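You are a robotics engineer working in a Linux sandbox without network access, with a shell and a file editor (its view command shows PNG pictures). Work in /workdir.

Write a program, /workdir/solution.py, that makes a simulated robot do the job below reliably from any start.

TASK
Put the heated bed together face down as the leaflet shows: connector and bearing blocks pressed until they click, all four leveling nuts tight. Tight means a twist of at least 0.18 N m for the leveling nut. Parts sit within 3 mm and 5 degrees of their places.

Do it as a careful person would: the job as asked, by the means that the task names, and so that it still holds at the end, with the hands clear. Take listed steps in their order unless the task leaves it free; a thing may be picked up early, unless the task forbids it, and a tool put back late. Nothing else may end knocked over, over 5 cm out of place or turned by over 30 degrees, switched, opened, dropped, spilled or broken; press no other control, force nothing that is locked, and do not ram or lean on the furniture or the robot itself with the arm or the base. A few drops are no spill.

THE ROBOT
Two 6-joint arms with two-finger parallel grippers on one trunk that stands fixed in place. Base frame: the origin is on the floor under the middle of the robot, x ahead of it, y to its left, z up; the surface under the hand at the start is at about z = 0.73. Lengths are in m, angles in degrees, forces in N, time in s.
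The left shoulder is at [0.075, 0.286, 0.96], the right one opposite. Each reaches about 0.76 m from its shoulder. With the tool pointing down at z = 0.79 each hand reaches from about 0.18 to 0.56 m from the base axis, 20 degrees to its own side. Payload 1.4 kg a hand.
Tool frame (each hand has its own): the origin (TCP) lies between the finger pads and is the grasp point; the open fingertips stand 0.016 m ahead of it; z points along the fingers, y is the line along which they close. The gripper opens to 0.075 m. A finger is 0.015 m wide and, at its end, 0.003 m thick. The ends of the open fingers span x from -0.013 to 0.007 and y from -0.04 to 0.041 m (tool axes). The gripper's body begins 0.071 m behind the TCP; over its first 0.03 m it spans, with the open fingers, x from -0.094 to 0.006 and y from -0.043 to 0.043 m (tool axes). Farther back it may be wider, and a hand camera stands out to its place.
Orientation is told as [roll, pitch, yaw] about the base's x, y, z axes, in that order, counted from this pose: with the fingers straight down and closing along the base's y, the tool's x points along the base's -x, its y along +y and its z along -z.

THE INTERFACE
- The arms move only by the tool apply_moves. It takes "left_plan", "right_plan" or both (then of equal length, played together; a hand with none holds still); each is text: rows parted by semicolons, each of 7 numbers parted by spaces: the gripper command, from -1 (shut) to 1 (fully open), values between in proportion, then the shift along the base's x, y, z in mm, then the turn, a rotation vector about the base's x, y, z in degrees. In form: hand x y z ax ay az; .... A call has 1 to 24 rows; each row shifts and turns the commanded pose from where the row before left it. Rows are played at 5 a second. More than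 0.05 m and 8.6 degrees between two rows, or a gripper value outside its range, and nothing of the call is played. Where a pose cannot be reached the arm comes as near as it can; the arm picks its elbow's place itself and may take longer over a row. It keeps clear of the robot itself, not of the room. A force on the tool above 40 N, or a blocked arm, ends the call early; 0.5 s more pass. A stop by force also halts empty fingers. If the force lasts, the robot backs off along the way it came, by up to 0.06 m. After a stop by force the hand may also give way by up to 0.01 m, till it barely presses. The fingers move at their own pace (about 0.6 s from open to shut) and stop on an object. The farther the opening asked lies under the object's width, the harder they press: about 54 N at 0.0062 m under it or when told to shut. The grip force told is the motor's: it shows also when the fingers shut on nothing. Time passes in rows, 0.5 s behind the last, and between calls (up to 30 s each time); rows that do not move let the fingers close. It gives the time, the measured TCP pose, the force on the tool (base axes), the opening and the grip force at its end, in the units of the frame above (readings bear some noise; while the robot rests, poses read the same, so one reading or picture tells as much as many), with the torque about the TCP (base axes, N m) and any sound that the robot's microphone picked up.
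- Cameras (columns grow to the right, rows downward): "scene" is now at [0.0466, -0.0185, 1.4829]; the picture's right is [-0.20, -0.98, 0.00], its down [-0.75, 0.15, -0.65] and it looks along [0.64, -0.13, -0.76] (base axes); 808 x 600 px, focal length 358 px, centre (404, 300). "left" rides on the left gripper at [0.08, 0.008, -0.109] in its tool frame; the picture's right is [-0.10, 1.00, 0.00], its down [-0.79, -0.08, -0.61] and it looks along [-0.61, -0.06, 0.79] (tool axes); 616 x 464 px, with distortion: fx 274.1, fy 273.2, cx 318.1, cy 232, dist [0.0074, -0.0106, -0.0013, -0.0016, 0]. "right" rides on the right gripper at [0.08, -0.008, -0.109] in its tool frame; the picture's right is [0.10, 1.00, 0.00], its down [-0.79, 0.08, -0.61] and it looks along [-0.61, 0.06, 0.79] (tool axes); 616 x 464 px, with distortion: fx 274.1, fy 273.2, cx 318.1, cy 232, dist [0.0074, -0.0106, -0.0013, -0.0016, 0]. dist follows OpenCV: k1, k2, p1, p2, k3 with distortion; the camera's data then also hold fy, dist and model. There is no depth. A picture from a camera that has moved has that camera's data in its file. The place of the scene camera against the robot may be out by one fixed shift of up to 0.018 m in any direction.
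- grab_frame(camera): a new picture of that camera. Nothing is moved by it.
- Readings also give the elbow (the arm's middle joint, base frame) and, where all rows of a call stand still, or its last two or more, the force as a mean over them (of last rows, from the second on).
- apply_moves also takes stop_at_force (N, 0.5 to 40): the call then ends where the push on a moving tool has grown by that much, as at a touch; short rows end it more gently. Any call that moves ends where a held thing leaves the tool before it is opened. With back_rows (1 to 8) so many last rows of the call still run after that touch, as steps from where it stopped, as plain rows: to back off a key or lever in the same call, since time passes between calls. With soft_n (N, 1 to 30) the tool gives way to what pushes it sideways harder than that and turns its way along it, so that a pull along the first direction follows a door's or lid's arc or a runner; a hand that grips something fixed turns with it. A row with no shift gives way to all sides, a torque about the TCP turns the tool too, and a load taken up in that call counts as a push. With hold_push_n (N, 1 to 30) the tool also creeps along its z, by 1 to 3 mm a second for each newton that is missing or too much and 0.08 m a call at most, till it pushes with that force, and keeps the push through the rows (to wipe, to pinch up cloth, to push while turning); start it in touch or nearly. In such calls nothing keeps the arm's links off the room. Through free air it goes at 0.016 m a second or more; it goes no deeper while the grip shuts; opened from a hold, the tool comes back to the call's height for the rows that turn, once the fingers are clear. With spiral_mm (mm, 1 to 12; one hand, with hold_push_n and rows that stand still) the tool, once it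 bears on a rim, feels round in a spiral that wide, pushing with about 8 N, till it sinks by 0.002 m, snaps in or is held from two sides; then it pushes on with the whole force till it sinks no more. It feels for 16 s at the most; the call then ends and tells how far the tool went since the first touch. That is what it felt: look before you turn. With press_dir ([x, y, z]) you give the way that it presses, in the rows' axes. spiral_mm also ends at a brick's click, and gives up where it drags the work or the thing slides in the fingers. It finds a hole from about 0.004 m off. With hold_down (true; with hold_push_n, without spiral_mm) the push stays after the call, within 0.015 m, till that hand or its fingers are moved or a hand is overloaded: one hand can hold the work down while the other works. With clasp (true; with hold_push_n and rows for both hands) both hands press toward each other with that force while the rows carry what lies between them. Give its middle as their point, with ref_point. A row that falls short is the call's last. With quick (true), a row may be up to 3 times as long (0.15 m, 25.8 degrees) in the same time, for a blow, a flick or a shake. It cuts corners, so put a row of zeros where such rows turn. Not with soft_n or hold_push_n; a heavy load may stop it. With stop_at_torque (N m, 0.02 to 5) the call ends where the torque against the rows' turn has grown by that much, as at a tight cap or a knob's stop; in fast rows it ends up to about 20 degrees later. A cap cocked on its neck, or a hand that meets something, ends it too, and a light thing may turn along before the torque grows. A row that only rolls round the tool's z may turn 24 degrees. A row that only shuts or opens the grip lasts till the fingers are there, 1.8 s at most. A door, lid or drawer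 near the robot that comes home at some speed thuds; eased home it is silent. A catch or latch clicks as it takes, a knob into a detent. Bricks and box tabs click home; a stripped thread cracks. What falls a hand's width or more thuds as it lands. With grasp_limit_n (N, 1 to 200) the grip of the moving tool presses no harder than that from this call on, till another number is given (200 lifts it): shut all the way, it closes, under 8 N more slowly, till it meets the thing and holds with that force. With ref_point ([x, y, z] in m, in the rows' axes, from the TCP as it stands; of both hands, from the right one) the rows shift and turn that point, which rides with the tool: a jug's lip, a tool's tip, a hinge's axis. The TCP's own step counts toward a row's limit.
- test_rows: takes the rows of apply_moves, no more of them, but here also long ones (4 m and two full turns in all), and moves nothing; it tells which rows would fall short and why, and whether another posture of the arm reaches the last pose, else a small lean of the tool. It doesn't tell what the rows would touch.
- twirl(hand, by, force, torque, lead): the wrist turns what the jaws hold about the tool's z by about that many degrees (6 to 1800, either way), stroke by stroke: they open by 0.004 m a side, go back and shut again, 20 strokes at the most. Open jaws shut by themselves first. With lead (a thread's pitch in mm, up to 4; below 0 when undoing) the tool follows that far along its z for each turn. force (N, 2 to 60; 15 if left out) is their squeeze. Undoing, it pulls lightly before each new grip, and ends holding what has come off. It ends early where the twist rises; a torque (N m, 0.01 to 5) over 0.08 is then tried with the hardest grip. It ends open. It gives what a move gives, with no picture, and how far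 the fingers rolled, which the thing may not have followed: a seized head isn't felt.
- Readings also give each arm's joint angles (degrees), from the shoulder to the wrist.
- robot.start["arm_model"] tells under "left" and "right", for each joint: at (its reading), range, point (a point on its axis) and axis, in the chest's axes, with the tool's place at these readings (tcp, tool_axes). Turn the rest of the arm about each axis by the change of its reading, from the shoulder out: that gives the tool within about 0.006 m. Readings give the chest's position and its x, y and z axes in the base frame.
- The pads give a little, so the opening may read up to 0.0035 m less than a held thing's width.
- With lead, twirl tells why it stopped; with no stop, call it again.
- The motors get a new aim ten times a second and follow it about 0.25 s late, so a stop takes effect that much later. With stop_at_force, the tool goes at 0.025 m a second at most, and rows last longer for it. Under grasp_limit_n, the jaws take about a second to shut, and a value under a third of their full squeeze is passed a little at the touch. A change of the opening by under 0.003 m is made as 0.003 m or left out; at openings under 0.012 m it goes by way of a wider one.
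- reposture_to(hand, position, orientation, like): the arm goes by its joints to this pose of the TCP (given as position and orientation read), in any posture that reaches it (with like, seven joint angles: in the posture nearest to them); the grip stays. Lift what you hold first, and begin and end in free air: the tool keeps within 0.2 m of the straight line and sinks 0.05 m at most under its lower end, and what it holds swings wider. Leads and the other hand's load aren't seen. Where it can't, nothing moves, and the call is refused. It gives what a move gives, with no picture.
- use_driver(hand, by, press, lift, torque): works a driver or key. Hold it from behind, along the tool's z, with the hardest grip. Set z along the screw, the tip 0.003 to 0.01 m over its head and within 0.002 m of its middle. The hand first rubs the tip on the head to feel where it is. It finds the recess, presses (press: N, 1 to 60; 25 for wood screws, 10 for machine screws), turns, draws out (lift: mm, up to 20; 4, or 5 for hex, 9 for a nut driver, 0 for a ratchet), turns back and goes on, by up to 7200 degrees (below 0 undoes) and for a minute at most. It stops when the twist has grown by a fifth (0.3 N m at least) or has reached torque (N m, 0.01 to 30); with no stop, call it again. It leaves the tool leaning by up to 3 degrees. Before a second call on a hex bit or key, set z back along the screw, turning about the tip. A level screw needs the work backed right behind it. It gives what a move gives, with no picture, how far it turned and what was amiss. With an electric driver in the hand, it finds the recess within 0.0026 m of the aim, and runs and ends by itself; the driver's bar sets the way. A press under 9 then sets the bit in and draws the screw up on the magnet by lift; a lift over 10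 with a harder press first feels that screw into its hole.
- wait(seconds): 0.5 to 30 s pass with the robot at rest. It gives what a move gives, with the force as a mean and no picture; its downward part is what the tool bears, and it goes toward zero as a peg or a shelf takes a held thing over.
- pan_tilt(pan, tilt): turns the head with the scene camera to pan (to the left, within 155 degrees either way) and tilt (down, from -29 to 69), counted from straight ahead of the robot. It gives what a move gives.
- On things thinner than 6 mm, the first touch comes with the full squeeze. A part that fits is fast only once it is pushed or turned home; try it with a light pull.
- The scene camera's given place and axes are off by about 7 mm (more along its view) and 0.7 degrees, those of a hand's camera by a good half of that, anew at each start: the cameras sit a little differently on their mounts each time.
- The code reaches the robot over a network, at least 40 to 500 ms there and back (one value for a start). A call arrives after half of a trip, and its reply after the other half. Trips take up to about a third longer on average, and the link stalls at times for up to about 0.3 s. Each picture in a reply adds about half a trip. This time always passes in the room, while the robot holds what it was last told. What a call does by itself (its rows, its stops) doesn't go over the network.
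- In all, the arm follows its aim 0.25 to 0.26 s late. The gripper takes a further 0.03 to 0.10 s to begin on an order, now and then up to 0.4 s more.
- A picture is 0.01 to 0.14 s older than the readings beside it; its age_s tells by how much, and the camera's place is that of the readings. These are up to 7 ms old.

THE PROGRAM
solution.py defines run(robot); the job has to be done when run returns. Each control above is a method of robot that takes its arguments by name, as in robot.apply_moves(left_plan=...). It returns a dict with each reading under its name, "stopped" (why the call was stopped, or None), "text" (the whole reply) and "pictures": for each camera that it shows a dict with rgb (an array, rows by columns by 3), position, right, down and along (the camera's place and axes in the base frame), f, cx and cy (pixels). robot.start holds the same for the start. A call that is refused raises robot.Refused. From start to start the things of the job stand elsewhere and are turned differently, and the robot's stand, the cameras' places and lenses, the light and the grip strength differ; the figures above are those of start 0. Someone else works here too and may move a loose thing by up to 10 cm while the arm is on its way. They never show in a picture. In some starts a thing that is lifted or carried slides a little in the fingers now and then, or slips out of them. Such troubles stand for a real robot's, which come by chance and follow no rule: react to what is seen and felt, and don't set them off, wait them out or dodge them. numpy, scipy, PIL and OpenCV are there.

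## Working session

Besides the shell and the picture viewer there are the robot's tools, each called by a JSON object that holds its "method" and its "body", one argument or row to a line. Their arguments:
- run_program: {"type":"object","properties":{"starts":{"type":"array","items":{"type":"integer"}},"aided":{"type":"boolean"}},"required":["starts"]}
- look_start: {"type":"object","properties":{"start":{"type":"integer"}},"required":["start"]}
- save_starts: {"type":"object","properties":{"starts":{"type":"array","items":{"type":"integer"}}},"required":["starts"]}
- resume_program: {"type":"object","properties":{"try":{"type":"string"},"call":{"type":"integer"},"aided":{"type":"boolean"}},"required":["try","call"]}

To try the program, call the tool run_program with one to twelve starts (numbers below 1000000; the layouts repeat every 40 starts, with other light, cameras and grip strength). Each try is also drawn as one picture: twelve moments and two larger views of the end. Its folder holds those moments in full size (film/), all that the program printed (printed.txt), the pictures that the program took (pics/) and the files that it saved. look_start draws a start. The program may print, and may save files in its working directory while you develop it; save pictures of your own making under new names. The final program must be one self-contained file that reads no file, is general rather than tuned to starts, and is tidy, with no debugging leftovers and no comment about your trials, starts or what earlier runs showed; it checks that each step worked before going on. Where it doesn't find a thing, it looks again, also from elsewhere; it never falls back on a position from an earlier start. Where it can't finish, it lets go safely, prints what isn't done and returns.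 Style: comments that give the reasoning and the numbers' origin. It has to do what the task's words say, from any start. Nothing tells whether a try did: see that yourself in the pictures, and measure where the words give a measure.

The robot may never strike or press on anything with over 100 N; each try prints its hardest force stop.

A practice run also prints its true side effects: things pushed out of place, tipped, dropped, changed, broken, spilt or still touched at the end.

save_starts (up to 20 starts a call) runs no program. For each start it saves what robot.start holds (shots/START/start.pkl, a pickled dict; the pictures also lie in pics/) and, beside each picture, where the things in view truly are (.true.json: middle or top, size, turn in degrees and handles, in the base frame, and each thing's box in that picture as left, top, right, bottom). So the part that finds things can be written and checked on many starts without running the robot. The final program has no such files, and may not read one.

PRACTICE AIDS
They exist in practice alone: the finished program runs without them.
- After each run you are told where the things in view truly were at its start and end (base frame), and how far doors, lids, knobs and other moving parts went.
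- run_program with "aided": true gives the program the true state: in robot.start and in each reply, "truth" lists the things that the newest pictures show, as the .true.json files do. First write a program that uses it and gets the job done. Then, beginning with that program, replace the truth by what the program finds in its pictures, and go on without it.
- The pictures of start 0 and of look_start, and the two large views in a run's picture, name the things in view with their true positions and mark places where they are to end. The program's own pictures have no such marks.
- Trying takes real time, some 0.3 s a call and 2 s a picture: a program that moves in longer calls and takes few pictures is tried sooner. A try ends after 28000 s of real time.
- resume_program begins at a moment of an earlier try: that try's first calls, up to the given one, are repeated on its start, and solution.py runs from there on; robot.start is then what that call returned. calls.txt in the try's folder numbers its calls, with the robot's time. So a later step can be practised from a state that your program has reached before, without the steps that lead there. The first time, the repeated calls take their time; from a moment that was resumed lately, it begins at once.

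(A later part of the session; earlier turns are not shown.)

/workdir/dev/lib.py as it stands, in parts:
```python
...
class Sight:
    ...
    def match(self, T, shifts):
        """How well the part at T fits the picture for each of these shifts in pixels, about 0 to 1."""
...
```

```bash
cd /workdir; cat > tmp/t73.py <<'E'
import glob,re,numpy as np,collections
rows=[]
for f in glob.glob('/workdir/runs/033*/gauge.txt')+glob.glob('/workdir/runs/027*/gauge.txt'):
    for l in open(f):
        m=re.match(r'(\w+) ([\d.]+) (S?) (True|False) (\d+) (\d+) (\d+) blur ([\d.]+) chi ([\d.]+) \[(.*)\] (\d+) ?(drawn)?',l)
        if m: rows.append((f[14:27],float(m[2]),m[3],m[4]=='True',int(m[5]),int(m[6]),int(m[7]),float(m[8]),float(m[9]),np.array(m[10].split(),float),int(m[11]),bool(m[12])))
by=collections.defaultdict(list)
for r in rows: by[r[0],r[1]].append(r)
best=[max(v,key=lambda r:r[5]-r[10]-r[8]/3) for v in by.values()]
for car in (False,True):
    x=np.array([r[5]/max(r[6],1) for r in best if r[3]==car]); print(car,len(x),np.histogram(x,[0,.3,.4,.5,.6,.7,.8,.9,1.01])[0])
for r in best:
    if .5<=r[5]/max(r[6],1)<.72 and r[1]>100: print(r)
E
python3 tmp/t73.py | cut -c1-170 | head -60; sed -n '/===== .*tall spacer/,/SAVED c06/p' runs/033_start11/log.txt | grep -v "^spots" | cut -c1-250 | tail -42
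```

```text
False 2067 [   6    9    5   25   83   86  199 1654]
True 816 [ 21   0   2   8  49 253 414  69]
('033_start9/ga', 205.2, '', False, 106, 76, 106, 0.54, 7.12, array([ 0.1, -0.4, -0.1,  0. , -0. , -0.2]), 0, False)
('033_start9/ga', 303.4, '', False, 83, 56, 82, 0.54, 22.62, array([-0.2, -2.8,  0.8,  0.3,  0.1,  0.2]), 0, False)
('033_start9/ga', 781.9, '', False, 88, 63, 89, 2.99, 45.12, array([-1.8,  1.6,  0.4, -0. ,  0.4,  0.1]), 0, False)
('033_start9/ga', 1311.0, '', False, 44, 30, 44, 0.5, 0.17, array([ 0.,  0.,  0.,  0.,  0., -0.]), 0, False)
('033_start9/ga', 1538.0, '', True, 95, 41, 71, 1.02, 2.61, array([-0.4,  0.5, -0.2, -0. , -0.1,  0. ]), 0, False)
('033_start9/ga', 1579.4, '', True, 100, 53, 81, 0.66, 2.42, array([-0.2,  0.1, -0.1,  0.1, -0. , -0.1]), 0, False)
('033_start9/ga', 1585.2, '', True, 79, 39, 56, 0.7, 10.06, array([-0.2,  1. , -0.3, -0. , -0.1, -0.2]), 0, False)
('033_start9/ga', 1596.0, '', True, 92, 51, 75, 0.68, 13.5, array([-0.1,  1.3,  0.1, -0.1, -0. , -0.2]), 0, False)
('033_start30/g', 580.7, '', False, 30, 18, 30, 0.59, 0.85, array([ 0.1,  0.2,  0.1,  0.1,  0. , -0.1]), 0, False)
('033_start30/g', 731.8, '', False, 35, 25, 36, 0.7, 5.21, array([ 0.4, -0.2,  0.3,  0. ,  0.1, -0. ]), 0, False)
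('033_start30/g', 939.5, '', True, 131, 126, 183, 0.74, 15.18, array([1. , 0.4, 0.5, 0.1, 0.1, 0.1]), 0, False)
('033_start11/g', 963.0, '', False, 121, 84, 121, 0.64, 6.84, array([-0.1,  0.2,  0.3,  0.1, -0.1,  0. ]), 0, False)
('033_start11/g', 973.3, '', False, 116, 83, 119, 10.06, 1.85, array([ 1.8, -0.2,  0.1,  0.1,  0.2,  0. ]), 7, False)
('033_start11/g', 983.3, 'S', False, 81, 54, 79, 4.46, 1.52, array([-1.4, -0.9,  0.6,  0.2, -0.2, -0.2]), 0, False)
('033_start11/g', 985.6, '', False, 85, 56, 89, 10.27, 0.71, array([-0.8,  0.7,  4.1, -0. , -0.1,  0. ]), 7, False)
('033_start11/g', 1014.1, '', False, 122, 86, 122, 10.02, 1.61, array([ 1.2,  0.6,  1.6, -0. , -0.1,  0. ]), 7, True)
('033_start11/g', 1024.3, '', False, 92, 63, 90, 9.98, 0.83, array([-1.3, -0.4, -2.3,  0.1,  1.1, -0.2]), 7, True)
('033_start11/g', 1036.3, 'S', False, 59, 42, 59, 4.52, 2.75, array([ 0.9, -1.6, -1.1,  0. ,  0.2, -0.3]), 0, False)
('033_start11/g', 1044.7, '', False, 119, 80, 120, 2.47, 6.57, array([ 0.5,  0.6,  0.4, -0.1, -0.2, -0.1]), 0, False)
('033_start11/g', 1098.9, '', False, 92, 66, 92, 8.2, 0.56, array([-2. ,  0.1,  0.6, -0. , -0.1,  0. ]), 7, False)
('033_start11/g', 1152.5, '', False, 91, 50, 89, 9.86, 3.07, array([-0.3, -0.2, -2.8,  0. ,  0.2,  0. ]), 7, False)
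('033_start11/g', 1162.8, '', False, 87, 49, 88, 9.89, 2.36, array([-0.9,  0.1, -1.3, -0. , -0.5,  0.2]), 7, False)
('033_start11/g', 1173.4, '', False, 80, 47, 78, 9.84, 1.4, array([-0.8, -0.4, -2.4, -0.1, -1.5,  0.4]), 7, False)
('033_start11/g', 1286.3, '', True, 134, 98, 139, 0.59, 9.42, array([ 0.4, -0.7,  0.8,  0. ,  0.2,  0.1]), 0, False)
('033_start11/g', 1300.3, '', True, 41, 32, 49, 0.51, 0.52, array([ 0.2, -0.1,  0.1,  0. ,  0. ,  0. ]), 0, False)
('033_start25/g', 277.7, '', False, 30, 19, 30, 0.52, 1.59, array([ 0.1, -0.1, -0. , -0. ,  0. , -0.1]), 0, False)
('033_start16/g', 653.6, '', False, 66, 44, 69, 15.54, 1.05, array([ 1.9,  2.5,  3.8, -0. ,  0.1, -0. ]), 7, False)
('033_start16/g', 1148.8, '', False, 32, 19, 32, 0.52, 6.24, array([-0.1, -1. ,  0.2,  0.1,  0. ,  0.1]), 0, False)
('033_start16/g', 1338.0, '', True, 134, 131, 182, 0.69, 2.53, array([-0.3, -0.2,  0.2,  0. , -0. , -0. ]), 0, False)
('033_start19/g', 427.7, '', False, 58, 30, 57, 0.62, 6.78, array([ 0.8, -0.2,  0.6,  0.1,  0.1, -0. ]), 0, False)
('033_start19/g', 948.6, '', True, 161, 93, 159, 11.27, 26.05, array([12.2, 10.2, 16.7,  0.5,  6.7, -4.7]), 7, True)
('033_start19/g', 981.4, '', False, 141, 109, 154, 18.4, 13.65, array([-4.1, 22.3, 31.4,  0. ,  0. , -0. ]), 0, True)
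('033_start19/g', 1010.4, '', False, 150, 105, 153, 18.75, 6.58, array([-16.2,   1.2,   1.3,   0.1,  -0. ,  -0. ]), 0, True)
('033_start19/g', 1016.3, '', False, 135, 97, 136, 0.67, 14.3, array([ 1. ,  0.7,  0. , -0.2, -0. ,  0. ]), 0, False)
('033_start19/g', 1026.1, '', False, 136, 95, 136, 0.69, 4.06, array([ 0.1, -0.2,  0.2,  0.1, -0.1,  0.1]), 0, False)
('033_start19/g', 1030.1, '', False, 94, 53, 93, 1.99, 2.83, array([ 0. , -0.4, -1. , -0. ,  0.1, -0.1]), 5, False)
('033_start19/g', 1044.4, '', False, 142, 101, 142, 0.54, 4.46, array([-0.2, -0. , -0.4,  0. , -0. , -0.1]), 0, False)
('033_start19/g', 1058.1, '', False, 100, 70, 99, 0.5, 5.64, array([ 0.6,  0.4,  0.1, -0.1,  0.1, -0. ]), 0, False)
('033_start19/g', 1067.4, '', False, 133, 95, 132, 0.5, 9.35, array([ 1.1, -0.8,  0.6,  0.1,  0.2,  0. ]), 0, False)
('033_start19/g', 1077.5, '', False, 153, 103, 153, 0.48, 2.59, array([ 0.3,  0. , -0. , -0.1, -0. ,  0.1]), 0, False)
('033_start19/g', 1080.4, '', False, 157, 104, 157, 0.52, 12.08, array([-1. , -0.5,  0.4, -0.1, -0.1, -0.1]), 0, False)
('033_start19/g', 1127.0, '', False, 114, 80, 114, 0.63, 5.75, array([ 0.5, -0.2, -0.2,  0.1, -0. ,  0.2]), 0, False)
('033_start19/g', 1130.1, '', False, 137, 97, 139, 0.54, 29.08, array([-0.1,  1.3, -0.2, -0.2, -0. , -0.1]), 0, False)
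('033_start19/g', 1170.3, '', False, 121, 82, 121, 0.52, 1.67, array([ 0. , -0.4, -0.2,  0.1, -0. , -0. ]), 0, False)
('033_start19/g', 1176.9, '', False, 132, 95, 132, 0.47, 4.59, array([ 0.4, -0.4, -0.2,  0. ,  0. ,  0.1]), 0, False)
('033_start19/g', 1211.5, '', False, 152, 100, 151, 0.56, 2.9, array([-0.2,  0. ,  0.3,  0. , -0.1,  0. ]), 0, False)
('033_start19/g', 1222.8, '', False, 107, 60, 107, 0.67, 21.47, array([ 0.1,  0.7, -0.7, -0. ,  0. ,  0. ]), 0, False)
('033_start19/g', 1274.7, '', False, 138, 87, 138, 4.59, 10.69, array([ 0.8,  0.7, -0.2, -0. , -0. , -0.1]), 0, False)
('033_start19/g', 1280.3, '', False, 163, 107, 161, 0.68, 16.0, array([ 0.2, -0.5, -1.2,  0. , -0.1,  0.1]), 0, False)
('033_start19/g', 1303.4, '', False, 164, 116, 165, 0.51, 6.73, array([ 0.9, -0.3,  0.6, -0. ,  0.1,  0.1]), 0, False)
('033_start19/g', 1312.4, '', False, 129, 89, 129, 0.47, 2.97, array([ 0.6,  0.3,  0. , -0.1,  0.1,  0. ]), 0, False)
('033_start19/g', 1354.9, '', False, 125, 66, 125, 0.62, 2.38, array([ 0.1,  0.1,  0.1,  0. , -0.1,  0.1]), 0, False)
('033_start19/g', 1362.2, '', False, 86, 52, 87, 0.48, 6.35, array([-0.5, -0.3, -0.1,  0. , -0.1, -0.1]), 0, False)
('033_start19/g', 1416.7, '', False, 151, 99, 152, 0.56, 3.96, array([-0.3,  0.1,  0.4,  0. , -0.1,  0. ]), 0, False)
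('033_start19/g', 1429.1, '', False, 113, 62, 113, 0.65, 25.41, array([ 0.3,  0.7, -0.7, -0. ,  0. ,  0. ]), 0, False)
('033_start19/g', 1439.0, '', False, 145, 104, 146, 0.54, 5.99, array([-0.2, -0.1,  0.4, -0. , -0. , -0.1]), 0, False)
('033_start19/g', 1459.6, '', False, 130, 77, 130, 0.51, 5.92, array([-0.1,  0.4,  0.7, -0.1, -0.1, -0. ]), 0, False)
('033_start19/g', 1465.7, '', False, 154, 109, 155, 0.5, 2.02, array([ 0.2, -0.2,  0.1,  0.1,  0.1, -0. ]), 0, False)
  take tall spacer 0.93 [ 1.4 -3.   0.3  0.  -0.6  0.1] 0 open 44.0 room 13.93 gap [  1.   -3.5 -20.6  -0.1  -0.3  -0. ] #442 TRUE-mine [ 2.1  1.6 -0.4] tilt 0 yaw 0
  take tall spacer 0.86 [-0.3  4.  -0.3  0.1  0.3  0. ] 0 open 44.0 room 13.93 gap [0.6 3.2 0.5 1.4 0.5 0.2] #449 TRUE-mine [ 2.5 -2.4 -0.2] tilt 0 yaw 0
  shut 13.4 16.0 31.9
   look 0.6 0  moved [ 0.1  0.5 -0.1  0.   1.   0. ] 0 #453 TRUE-mine [ 2.  -1.9 -0.1] tilt 0 yaw -0
   look 0.6 132  moved [0. 0. 0. 0. 0. 0.] 1 #456 TRUE-mine [ 0.9 -1.1  0.5] tilt 1 yaw -0
   look 0.62 124  moved [0. 0. 0. 0. 0. 0.] 0 #464 TRUE-mine [ 0.6 -2.   0.1] tilt 2 yaw 0
   look 0.65 127  moved [-0.1 -0.4 -0.1  0.   0.7  0. ] 0 #472 TRUE-mine [ 0.9 -1.5  0.2] tilt 3 yaw 0
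   look 0.76 123  moved [0. 0. 0. 0. 0. 0.] 0 #480 TRUE-mine [ 0.5 -1.1  0.3] tilt 3 yaw -0
  try 897.1 looks 4 miss [-1.7  0.5 -0.   2.  -1.6  0.3] height -1.78
   look 0.76 121 S moved [0. 0. 0. 0. 0. 0.] 0 #482 TRUE-mine [ 1.3 -0.9  0.7] tilt 3 yaw -0
  at [-2.   0.5 22.3  2.1 -1.4  0.3] read [-3.6  0.3 21.2] [-0.6, -0.2, 0.5]
   depth fix [ 0.7 -1.4 -0.6]
   look 0.72 106 S moved [0. 0. 0. 0. 0. 0.] 1 #484 TRUE-mine [0.  0.2 1.7] tilt 4 yaw -0
  at [ 0.4  0.6 12.3  2.2 -1.5  0.3] read [-1.4  0.7 11.5] [0.1, -0.3, 2.1]
  in place? tall spacer 0.81 [ 0.1  0.2  0.  -0.1  0.4  0. ] 107 #488 TRUE-mine [0.4 1.1 1. ] tilt 0 yaw 0
SAVED c05_488 call 488 cpu 50.3
===== 907.9 tall spacer final cost 2.28 left from [367.3 383.2 739.2] 0.11 to [ 517.3 -122.9  748. ] 0.0 tilts 35.95 36.0 [-5.3  0.  19.3] 16.0 [-43.  70.  49.  24.  -1.  -3.]
  take tall spacer 0.83 [ 2.2  1.  -0.6  0.2  0.2 -0.1] 0 open 44.0 room 12.0 gap [  5.9   2.2 -17.4   0.5  -0.8   0. ] #492 TRUE-mine [ 0.1 -0.   0.4] tilt 0 yaw -0
  take tall spacer 0.79 [-0.5  0.3 -0.1  0.   0.2  0. ] 0 open 44.0 room 12.0 gap [-2.1 -0.9 -1.3  0.9  1.5  0.1] #499 TRUE-mine [ 0.5 -0.3  0.5] tilt 0 yaw -0
  shut 13.3 16.0 32.2
   look 0.67 0  moved [ 1.4  0.1 -0.2  0.  -0.3  0. ] 0 #504 TRUE-mine [-0.6 -1.3  0.7] tilt 2 yaw 0
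   look 0.75 123  moved [0. 0. 0. 0. 0. 0.] 1 #508 TRUE-mine [-0.6 -0.3  1.1] tilt 1 yaw -0
   look 0.68 98  moved [0. 0. 0. 0. 0. 0.] 0 #516 TRUE-mine [-0.2  0.3  1.2] tilt 2 yaw -0
   look 0.78 84  moved [0. 0. 0. 0. 0. 0.] 0 #524 TRUE-mine [-0.5 -0.2  0.6] tilt 5 yaw 0
   look 0.78 83  moved [0. 0. 0. 0. 0. 0.] 0 #532 TRUE-mine [-0.4  0.4  1.3] tilt 6 yaw -0
  try 973.3 looks 4 miss [-1.3 -1.6  0.   0.5 -6.   0.4] height 1.24
   look 0.8 54 S moved [0. 0. 0. 0. 0. 0.] 0 #536 TRUE-mine [0.9 0.  0.9] tilt 7 yaw 0
  at [-0.6 -0.8 25.2  0.9 -6.9  0. ] read [ 0.2 -2.  24. ] [1.5, -0.5, 1.0]
   look 0.82 53  moved [0. 0. 0. 0. 0. 0.] 1 #538 TRUE-mine [ 3.2 -1.9 -0.4] tilt 7 yaw 0
   look 0.78 88  moved [0. 0. 0. 0. 0. 0.] 0 #548 TRUE-mine [-0.9  0.8  0.9] tilt 4 yaw -0
   look 0.76 86  moved [0. 0. 0. 0. 0. 0.] 0 #558 TRUE-mine [ 1.  -0.4  0.8] tilt 3 yaw 0
   look 0.74 63  moved [0. 0. 0. 0. 0. 0.] 0 #566 TRUE-mine [ 0.6 -0.3  0.8] tilt 6 yaw -0
  try 1024.3 looks 4 miss [-0.5  0.1  0.   0.7 -6.6 -0.8] height -1.2
   look 0.73 52 S moved [0. 0. 0. 0. 0. 0.] 0 #570 TRUE-mine [ 0.4 -0.7  0. ] tilt 7 yaw 0
  at [-0.8 -0.9 24.1  1.2 -7.  -1.4] read [-1.1  0.5 22.5] [0.9, -0.4, 0.4]
   depth fix [ 0.4 -0.4 -0.1]
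   look 0.73 42 S moved [0. 0. 0. 0. 0. 0.] 1 #572 TRUE-mine [-0.4  0.5  0.8] tilt 8 yaw 0
  at [ 1.3 -0.4 20.3  1.4 -7.3 -1.4] read [-0.2  0.6 18.6] [-0.4, 1.5, 3.2]
   look 0.71 47 S moved [0. 0. 0. 0. 0. 0.] 1 #574 TRUE-mine [-0.7  0.5  1.5] tilt 8 yaw 0
  at [ 1.5 -0.2 19.6  1.3 -7.5 -1.4] read [ 0.1  0.7 17.7] [-2.2, 2.0, 7.8]
  in place? tall spacer 0.78 [-0.3  0.3  0.7  0.8 -2.   0. ] 80 #578 TRUE-mine [ 0.3 -0.   1. ] tilt 0 yaw 0
SAVED c06_578 call 578 cpu 55.84Traceback (most recent call last):
  File "/workdir/tmp/t73.py", line 13, in <module>
    if .5<=r[5]/max(r[6],1)<.72 and r[1]>100: print(r)
                                              ~~~~~^^^
BrokenPipeError: [Errno 32] Broken pipe
```

```bash
cd /workdir; grep -n "" runs/033_start11/pulses.txt | tail -118 | head -105 | cut -c1-130; tail -22 runs/033_start11/glides.txt >/dev/null; grep -n "left" runs/033_start11/glides.txt | tail -34 | head -24 | cut -c1-140
```

```text
174:aim 5 [ 1.7 -1.1  0.   1.6  2.9  0.8] h 0.15 step [  0.   0.   0. -58.   9.   0.]
175:aim 6 [ 1.2 -0.9  0.   1.8  3.1  0.8] h 0.22 step [  0. -23.   0. -45.   0. -14.]
176:aim 0 [-0.4 -0.3  0.   2.2  3.9  1. ] h -1.07 step [  0. -45.   0.   0.   0.   0.]
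177:aim 1 [-1.1 -0.4  0.   2.6  4.3  0.9] h -0.12 step [  0. -40.   0.  16. -40.  50.]
178:aim 2 [ 0.3 -0.8  0.   2.9  4.2  0.6] h -0.06 step [  0. -30.   0. -23.   0.  44.]
179:aim 3 [1.1 0.1 0.  3.3 4.3 0.3] h -0.59 step [  0. -35.   0. -22.  35.   0.]
180:aim 4 [ 0.  -1.9  0.   3.1  4.6 -0.1] h 0.43 step [  0. -22.   0. -39. -54.  38.]
181:aim 5 [ 0.6 -0.5  0.   3.7  4.4 -0.3] h 0.08 step [  0. -29.   0. -23.   0.   0.]
182:aim 6 [ 0.5 -0.9  0.   3.8  4.4 -0.4] h 0.59 step [  0. -22.   0. -30.   0.  31.]
183:aim 0 [1.3 1.1 0.  0.5 0.6 0.1] h 17.24 step [  0. 124.   0.   0.  61. -36.]
184:aim 1 [ 3.1 -4.8  0.  -0.7  0.9  0.1] h 1.75 step [  0.  37. -97. -71. -38. 108.]
185:aim 2 [ 2.  -1.8  0.   0.5  1.1 -0.7] h 0.46 step [  0.   0.   0. -76.   0.   0.]
186:aim 3 [ 2.3 -0.9  0.   0.8  1.6 -0.3] h 0.23 step [  0.   0.   0. -65.  49.   0.]
187:aim 4 [ 2.3 -0.7  0.   1.   1.8 -0.3] h 0.22 step [  0.   0.   0. -64.  43.   0.]
188:aim 5 [ 2.  -0.9  0.   1.4  2.3 -0.3] h 0.1 step [  0.   0.   0. -60.  32.   0.]
189:aim 6 [ 2.1 -0.5  0.   1.7  2.6 -0.3] h 0.22 step [  0.   0.   0. -56.  40.   0.]
190:aim 0 [ 0.7 -0.6  0.   0.3  0.4 -0.2] h 16.74 step [  0. 126.   0. -26.   0.   0.]
191:aim 1 [ 1.8 -2.   0.   0.5  0.7 -0.3] h 2.2 step [  0.   0.   0. -76.   0.  31.]
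192:aim 2 [ 1.6 -1.9  0.   0.8  0.9 -0.4] h 1.46 step [  0.   0.   0. -69.   0.  35.]
193:aim 3 [ 1.4 -1.7  0.   1.3  1.1 -0.7] h 1.37 step [  0.   0.   0. -62.   0.  30.]
194:aim 4 [ 1.2 -1.6  0.   1.5  1.3 -0.8] h 1.33 step [  0.   0.   0. -56. -11.   0.]
195:aim 5 [ 1.1 -1.5  0.   1.8  1.6 -0.8] h 1.32 step [  0.   0.   0. -52. -10.   0.]
196:aim 6 [ 0.9 -1.5  0.   2.   1.8 -0.8] h 1.25 step [  0.   0.   0. -48. -16.   0.]
197:aim 0 [ 2.7 -1.9  0.   2.2  2.1 -0.9] h 0.7 step [  0.   0.   0. -95.   0. -51.]
198:aim 1 [ 1.6 -0.5  0.   2.5  2.8 -0.4] h -0.39 step [  0. -28.   0. -46.  41.   0.]
199:aim 2 [ 0.3 -0.4  0.   2.9  3.4 -0.5] h -2.07 step [  0. -54.   0.   0.   0.   0.]
200:aim 3 [ 0.9 -1.5  0.   3.2  3.7 -0.5] h -2.42 step [  0. -58.   0.   0.   0.   0.]
201:aim 4 [ 1.4 -1.8  0.   3.5  4.1 -0.5] h -3.22 step [  0. -65.   0.   0.   0.   0.]
202:aim 5 [ 2.1 -1.9  0.   3.9  4.4 -0.4] h 0.36 step [  0.   0.   0. -88.   0.   0.]
203:aim 6 [ 2.  -2.   0.   4.2  4.7 -0.4] h -3.01 step [  0. -63.   0.   0.   0.   0.]
204:aim 0 [1.6 2.5 0.  0.4 0.3 0.5] h -0.0 step [  0.   0.   0. -31.  93.   0.]
205:aim 1 [ 0.8 -0.1  0.  -0.4  0.8 -0.1] h 0.43 step [0. 0. 0. 0. 0. 0.]
206:aim 0 [ 2.4 -0.7  0.  -0.5  0.3 -0.1] h 5.43 step [  0.  80.   0. -77.   0.   0.]
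207:aim 1 [ 0.9  0.7  0.  -0.1  0.7  0.1] h -4.57 step [  0. -53.   0.   0.   0.   0.]
208:aim 2 [ 2.1  0.4  0.  -0.1  0.6  0.2] h -3.05 step [  0. -35.   0.   0.   0.   0.]
209:aim 3 [ 4.2  0.2  0.  -0.2  0.4  0.2] h -2.83 step [   0.    0.    0. -122.   47.    0.]
210:aim 0 [ 1.2 -1.2  0.  -0.5  1.1 -0.2] h 4.69 step [ 0. 54.  0.  0.  0.  0.]
211:aim 1 [ 3.1 -1.3  0.  -0.3  0.9 -0.1] h -3.35 step [  0.   0.   0. -97. -35.   0.]
212:aim 2 [0.8 0.7 0.  0.1 1.6 0.1] h -2.38 step [  0. -27.   0.   0.   0.   0.]
213:aim 3 [2.3 0.6 0.  0.1 1.4 0.2] h -2.29 step [  0. -27.   0.   0.   0.   0.]
214:aim 0 [ 5.5 -0.1  0.  -0.1  0.8  0.2] h 2.9 step [   0.   90. -118.    0.   76.    0.]
215:aim 1 [ 3.7 -1.9  0.  -0.6  1.1 -0.2] h -5.42 step [  0. -73.   0.   0.   0.   0.]
216:aim 2 [ 5.2 -2.1  0.  -0.5  1.  -0.1] h -2.16 step [   0.   26. -119.    0.  -37.    0.]
217:aim 3 [ 3.7 -0.7  0.  -0.   1.3  0. ] h -4.18 step [  0. -55.   0.   0.   0.   0.]
218:aim 0 [ 7.9 -2.3  0.  -0.3  0.4  0. ] h 5.32 step [   0.  118. -121.  -88.   34.    0.]
219:aim 1 [ 3.4 -1.7  0.  -0.1  1.6 -0.1] h -2.1 step [   0.    0.    0. -116.  -43.    0.]
220:aim 2 [0.3 0.3 0.  0.5 2.5 0.1] h -0.81 step [0. 0. 0. 0. 0. 0.]
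221:aim 0 [2.7 0.3 0.  0.7 2.3 0.2] h -1.78 step [  0.   0.   0. -85.  50. -42.]
222:aim 1 [ 0.3 -0.6  0.   0.2  3.1  0.4] h -0.56 step [0. 0. 0. 0. 0. 0.]
223:aim 0 [ 9.1 -9.   0.  -1.7 -1.6 -0.2] h -1.07 step [   0. -108.    0.    0.    0.    0.]
224:aim 1 [ 11.3 -11.1   0.   -1.8  -1.7  -0.1] h -0.16 step [   0. -110.    0.    0.    0.    0.]
225:aim 2 [ 13.3 -13.9   0.   -2.1  -1.8  -0.2] h 0.4 step [   0. -106.    0.    0.    0.    0.]
226:aim 3 [ 15.  -17.3   0.   -2.4  -1.8  -0.4] h 0.13 step [   0. -109.    0.    0.    0.    0.]
227:aim 4 [ 18.1 -20.2   0.   -2.7  -2.   -0.3] h 2.71 step [  0. -85.   0.   0.   0.   0.]
228:aim 5 [ 22.  -24.    0.   -3.   -2.3  -0.2] h 0.56 step [   0. -106.    0.    0.    0.    0.]
229:aim 6 [ 25.1 -26.8   0.   -3.3  -2.5  -0.2] h 2.88 step [  0. -85.   0.   0.   0.   0.]
230:aim 0 [ 15.7 -15.6   0.   -2.8  -3.   -0.4] h -3.12 step [   0. -139.    0.    0.    0.    0.]
231:aim 1 [ 19.7 -19.8   0.   -3.1  -3.4  -0.4] h 4.71 step [  0. -66.   0.   0.   0.   0.]
232:aim 2 [ 22.5 -23.2   0.   -3.5  -3.7  -0.4] h 2.8 step [  0. -85.   0.   0.   0.   0.]
233:aim 3 [ 26.5 -27.4   0.   -3.8  -4.1  -0.5] h 1.72 step [  0. -96.   0.   0.   0.   0.]
234:aim 4 [ 29.2 -30.1   0.   -4.   -4.3  -0.4] h 3.29 step [  0. -82.   0.   0.   0.   0.]
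235:aim 5 [ 32.6 -34.    0.   -4.4  -4.6  -0.4] h 3.93 step [  0. -76.   0.   0.   0.   0.]
236:aim 6 [ 34.4 -36.8   0.   -4.6  -4.8  -0.5] h 2.5 step [  0. -91.   0.   0.   0.   0.]
237:aim 0 [ 37.4 -38.6   0.   -4.1  -4.4  -0.6] h 6.65 step [  0. -50.   0.   0.   0.   0.]
238:aim 1 [ 40.8 -40.8   0.   -4.3  -4.6  -0.5] h 3.2 step [  0. -85.   0.   0.   0.   0.]
239:aim 2 [ 44.3 -43.9   0.   -4.6  -4.8  -0.4] h 5.33 step [  0. -64.   0.   0.   0.   0.]
240:aim 3 [ 46.9 -47.1   0.   -4.9  -5.1  -0.4] h 5.53 step [  0. -62.   0.   0.   0.   0.]
241:aim 4 [ 48.6 -48.1   0.   -5.   -5.1  -0.3] h 6.29 step [  0. -55.   0.   0.   0.   0.]
242:aim 5 [ 51.6 -51.7   0.   -5.3  -5.4  -0.4] h 3.53 step [  0. -84.   0.   0.   0.   0.]
243:aim 6 [ 54.6 -55.6   0.   -5.6  -5.6  -0.4] h 7.91 step [    0.   901. -1004.  -949.   181.  -164.]
244:aim 0 [ 2.6 -1.7  0.  -0.3 -0.2 -0.1] h 7.71 step [  0.  62.   0. -88.  31. -32.]
245:aim 1 [ 2.8 -3.2  0.  -0.3 -0.1 -0.2] h 0.43 step [   0.    0.    0. -132.    0.  -26.]
246:aim 2 [ 2.9 -3.1  0.  -0.3 -0.1 -0.2] h 0.35 step [   0.    0.    0. -131.    6.  -29.]
247:aim 3 [ 2.8 -3.1  0.  -0.3 -0.  -0.2] h 0.5 step [   0.    0.    0. -128.    0.  -27.]
248:aim 4 [ 3.  -2.8  0.  -0.2  0.1 -0.1] h 0.55 step [   0.    0.    0. -126.   14.  -21.]
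249:aim 5 [ 1.3 -1.5  0.   0.2  0.7 -0. ] h 1.3 step [  0.   0.   0. -64.   0.   0.]
250:aim 6 [ 1.3 -0.7  0.   0.5  1.   0. ] h -0.01 step [  0. -21.   0. -44.  14.   0.]
251:aim 0 [-0.4  2.1  0.   1.   1.3  0.1] h -2.1 step [  0. -53.   0.   0.   0.   0.]
252:aim 1 [0.  1.8 0.  1.2 1.5 0.1] h -1.97 step [  0. -52.   0.   0.   0.   0.]
253:aim 2 [-0.5  1.2  0.   1.4  1.7  0. ] h -2.01 step [  0. -52.   0.   0.   0.   0.]
254:aim 3 [0.5 1.5 0.  1.6 1.8 0.1] h -1.6 step [  0. -48.   0.   0.   0.   0.]
255:aim 4 [1.  1.2 0.  1.7 2.  0.1] h -0.1 step [  0. -38.   0.  10.  38.   0.]
256:aim 5 [1.4 0.3 0.  1.5 2.2 0. ] h 0.33 step [  0. -24.   0. -19.  32. -14.]
257:aim 6 [1.3 0.3 0.  1.6 2.5 0. ] h 0.32 step [  0. -25.   0. -17.  29. -11.]
258:aim 0 [ 0.1  0.9  0.   1.7  2.7 -0.1] h 0.19 step [  0. -39.   0.  24.  17. -12.]
259:aim 1 [ 1.2 -1.   0.   1.3  2.8 -0.1] h 1.84 step [  0.   0.   0. -52.   6.   0.]
260:aim 2 [ 0.9 -1.   0.   1.4  3.  -0.1] h 1.04 step [  0.   0.   0. -43.   0.  -9.]
261:aim 3 [ 1.1 -0.7  0.   1.6  3.2 -0.1] h 0.05 step [  0. -21.   0. -38.  10. -10.]
262:aim 4 [ 1.  -2.1  0.   1.5  3.7  0.1] h 7.29 step [  0.  55.   0. -81. -37.  36.]
263:aim 5 [-0.3 -1.8  0.   2.   3.8 -0.3] h 0.22 step [  0. -20.   0. -39. -43.   0.]
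264:aim 6 [-0.6 -2.4  0.   2.2  3.8 -0.4] h -0.04 step [  0.   0.   0. -45. -57. -12.]
265:aim 0 [ 0.5 -1.   0.  -0.2  0.  -0.2] h 2.42 step [ 0. 33.  0.  0.  0.  0.]
266:aim 1 [ 1.5 -2.1  0.  -0.2 -0.1 -0.4] h -1.16 step [  0. -18.   0.   0. -83.  23.]
267:aim 2 [ 0.7 -1.3  0.   0.2  0.4 -0.5] h -1.57 step [  0. -21.   0.   0. -46.  10.]
268:aim 3 [ 0.8 -0.3  0.   0.7  0.5 -0.6] h -1.21 step [  0. -14.   0.   0.   0.   0.]
269:aim 4 [ 0.7 -0.3  0.   0.7  0.6 -0.7] h -0.53 step [0. 0. 0. 0. 0. 0.]
270:aim 0 [-1.1  3.   0.   1.   0.7  0.1] h -0.3 step [  0.   0.   0. -26. 113.   0.]
271:aim 1 [0.2 0.5 0.  0.2 0.3 0.1] h 0.02 step [0. 0. 0. 0. 0. 0.]
272:aim 0 [-0.2  2.5  0.   0.1  0.   0.5] h 13.7 step [  0. 131.   0.   0.  72. -55.]
273:aim 1 [ 1.   0.3  0.  -0.6 -0.2  1.3] h 1.69 step [  0.   0.   0. -39.   0. 101.]
274:aim 2 [-1.1 -0.2  0.  -0.7  0.4  0.5] h 1.04 step [  0. -36.   0.   0.   0. 122.]
275:aim 3 [ 1.3  0.   0.  -0.7  0.1 -0.6] h 2.5 step [   0.    0.    0.    0.  -23. -142.]
276:aim 4 [ 0.2  0.1  0.  -0.6  0.2  0.6] h 2.48 step [0. 0. 0. 0. 0. 0.]
277:aim 0 [ 1.  -0.2  0.  -0.6  0.1  0.4] h 3.03 step [  0.   0.   0. -20. -14.   0.]
278:aim 1 [-0.2 -0.2  0.  -0.5  0.4 -0.1] h 3.17 step [0. 0. 0. 0. 0. 0.]
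168:glide left True False [ 0.   0.3  0.3 -0.6  0.1  0. ] [ 0.2 -0.4 -0.2  0.6 -0.1 -0. ]
169:glide left True False [ 0.2  0.  -1.   2.7  0.2  0.3] [ 0.1  0.2  1.3 -5.8 -0.  -0.3]
170:glide left True False [-0.1  0.9  0.6 -0.9  0.  -0. ] [ 0.  -1.1 -0.6  1.7 -0.1 -0. ]
171:glide left True False [ 0.   0.9  1.9  4.4 -0.3  0.7] [  0.2   6.  -10.2  -3.   -0.6  -0.1]
172:glide left True False [-0.1  0.6  0.2  0.7  0.1 -0.1] [ 0.  -0.9 -0.4  1.3 -0.  -0. ]
173:glide left True False [-0.1  0.8  0.4 -0.3  0.  -0. ] [ 0.  -1.5 -0.9  2.4 -0.1 -0. ]
174:glide left True False [-0.  -0.   0.8 -0.2  0.2  0.2] [  0.2  11.3 -18.7   0.1  -0.6  -0.3]
175:glide left True False [ 0.   1.   0.3  1.1  0.1 -0.1] [-0.1  1.1  0.3 -1.3  0.1  0. ]
176:glide left True False [-0.1  0.5  0.6  0.7 -0.1 -0. ] [ 0.1 -3.9 -1.5  5.3 -0.  -0.1]
177:glide left True True [-0.1 -0.2 -0.  -0.  -0.   0.2] [ 77.5 -43.9  25.3  60.2  15.2   8.5]
198:glide left True True [-0.3  0.7  1.3 -1.  -0.1  0.2] [-55.5  31.8 -37.1  -2.9  -1.2  -0. ]
199:glide left True True [-0.1  0.1 -0.3 -0.1 -0.1 -0.3] [37.4 -9.9 15.7 -5.3  0.8 -0.4]
200:glide left True True [ 0.   0.4  0.9 -0.6 -0.1 -0. ] [  0.    7.8  -8.5 -15.8  -0.7   0.7]
201:glide left True True [ 0.1 -0.4 -0.3  0.1  0.  -0.3] [ 34.2 -28.5  27.1  25.8   1.2 -11.3]
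209:glide left True True [ 0.2 -0.   0.3 -0.4 -0.1 -0.3] [  0.   12.1  -7.3 -12.9  -1.2  11.1]
210:glide left True True [ 0.2  0.2  0.2  0.5 -0.   0.1] [26.8  0.  17.  -2.8  0.6 -0.6]
211:glide left True True [ 0.3  0.4  0.7 -1.2 -0.1 -0.1] [ -6.7  43.1 -58.3  -1.2  -0.3   0.8]
212:glide left True True [-0.3 -0.   0.1 -0.1  0.1 -0.3] [ 36.8 -40.5  47.6  18.1   1.2 -11.4]
221:glide left True True [-0.  -0.1 -0.1  0.  -0.2  0. ] [-57.2  11.7  -6.9 -13.2  -1.1  11.1]
222:glide left True True [-0.2  0.2 -0.2 -0.  -0.1 -0.2] [-0.   0.  17.3 -3.1  0.6 -0.3]
223:glide left True True [ 0.2  0.5  0.8 -1.8 -0.2 -0.1] [ -6.6  43.  -58.6  -0.7  -0.4   1. ]
224:glide left True True [ 0.3 -0.3  0.7 -0.4 -0.2  0.2] [ 36.9   0.   47.5  17.9   1.1 -11.4]
229:glide left True True [-0.1 -0.7 -1.3  0.8  0.1 -0.1] [-54.2   7.9  -1.6 -14.6   0.   10.5]
230:glide left True True [-0.  -0.6 -0.8 -0.  -0.1 -0.4] [-0.   1.6 -1.4 -0.2  0.5 -0.1]
```

```bash
cd /workdir; wc -l src/*.py; ls
```

```text
   186 src/10_geometry.py
   119 src/15_parts.py
   110 src/17_camera.py
   306 src/20_arm.py
   216 src/30_plate.py
   271 src/40_finding.py
   114 src/50_moves.py
   179 src/60_cell.py
    74 src/65_survey.py
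   202 src/70_grasps.py
   216 src/75_handling.py
   220 src/80_fitting.py
   161 src/85_nuts.py
    89 src/88_near.py
   193 src/90_job.py
  2656 total
build.py
dev
lg.sh
pics
res.sh
runs
shots
solution.py
src
src_v1
src_v2
src_v3
src_v4
src_v5
start0
tmp
```

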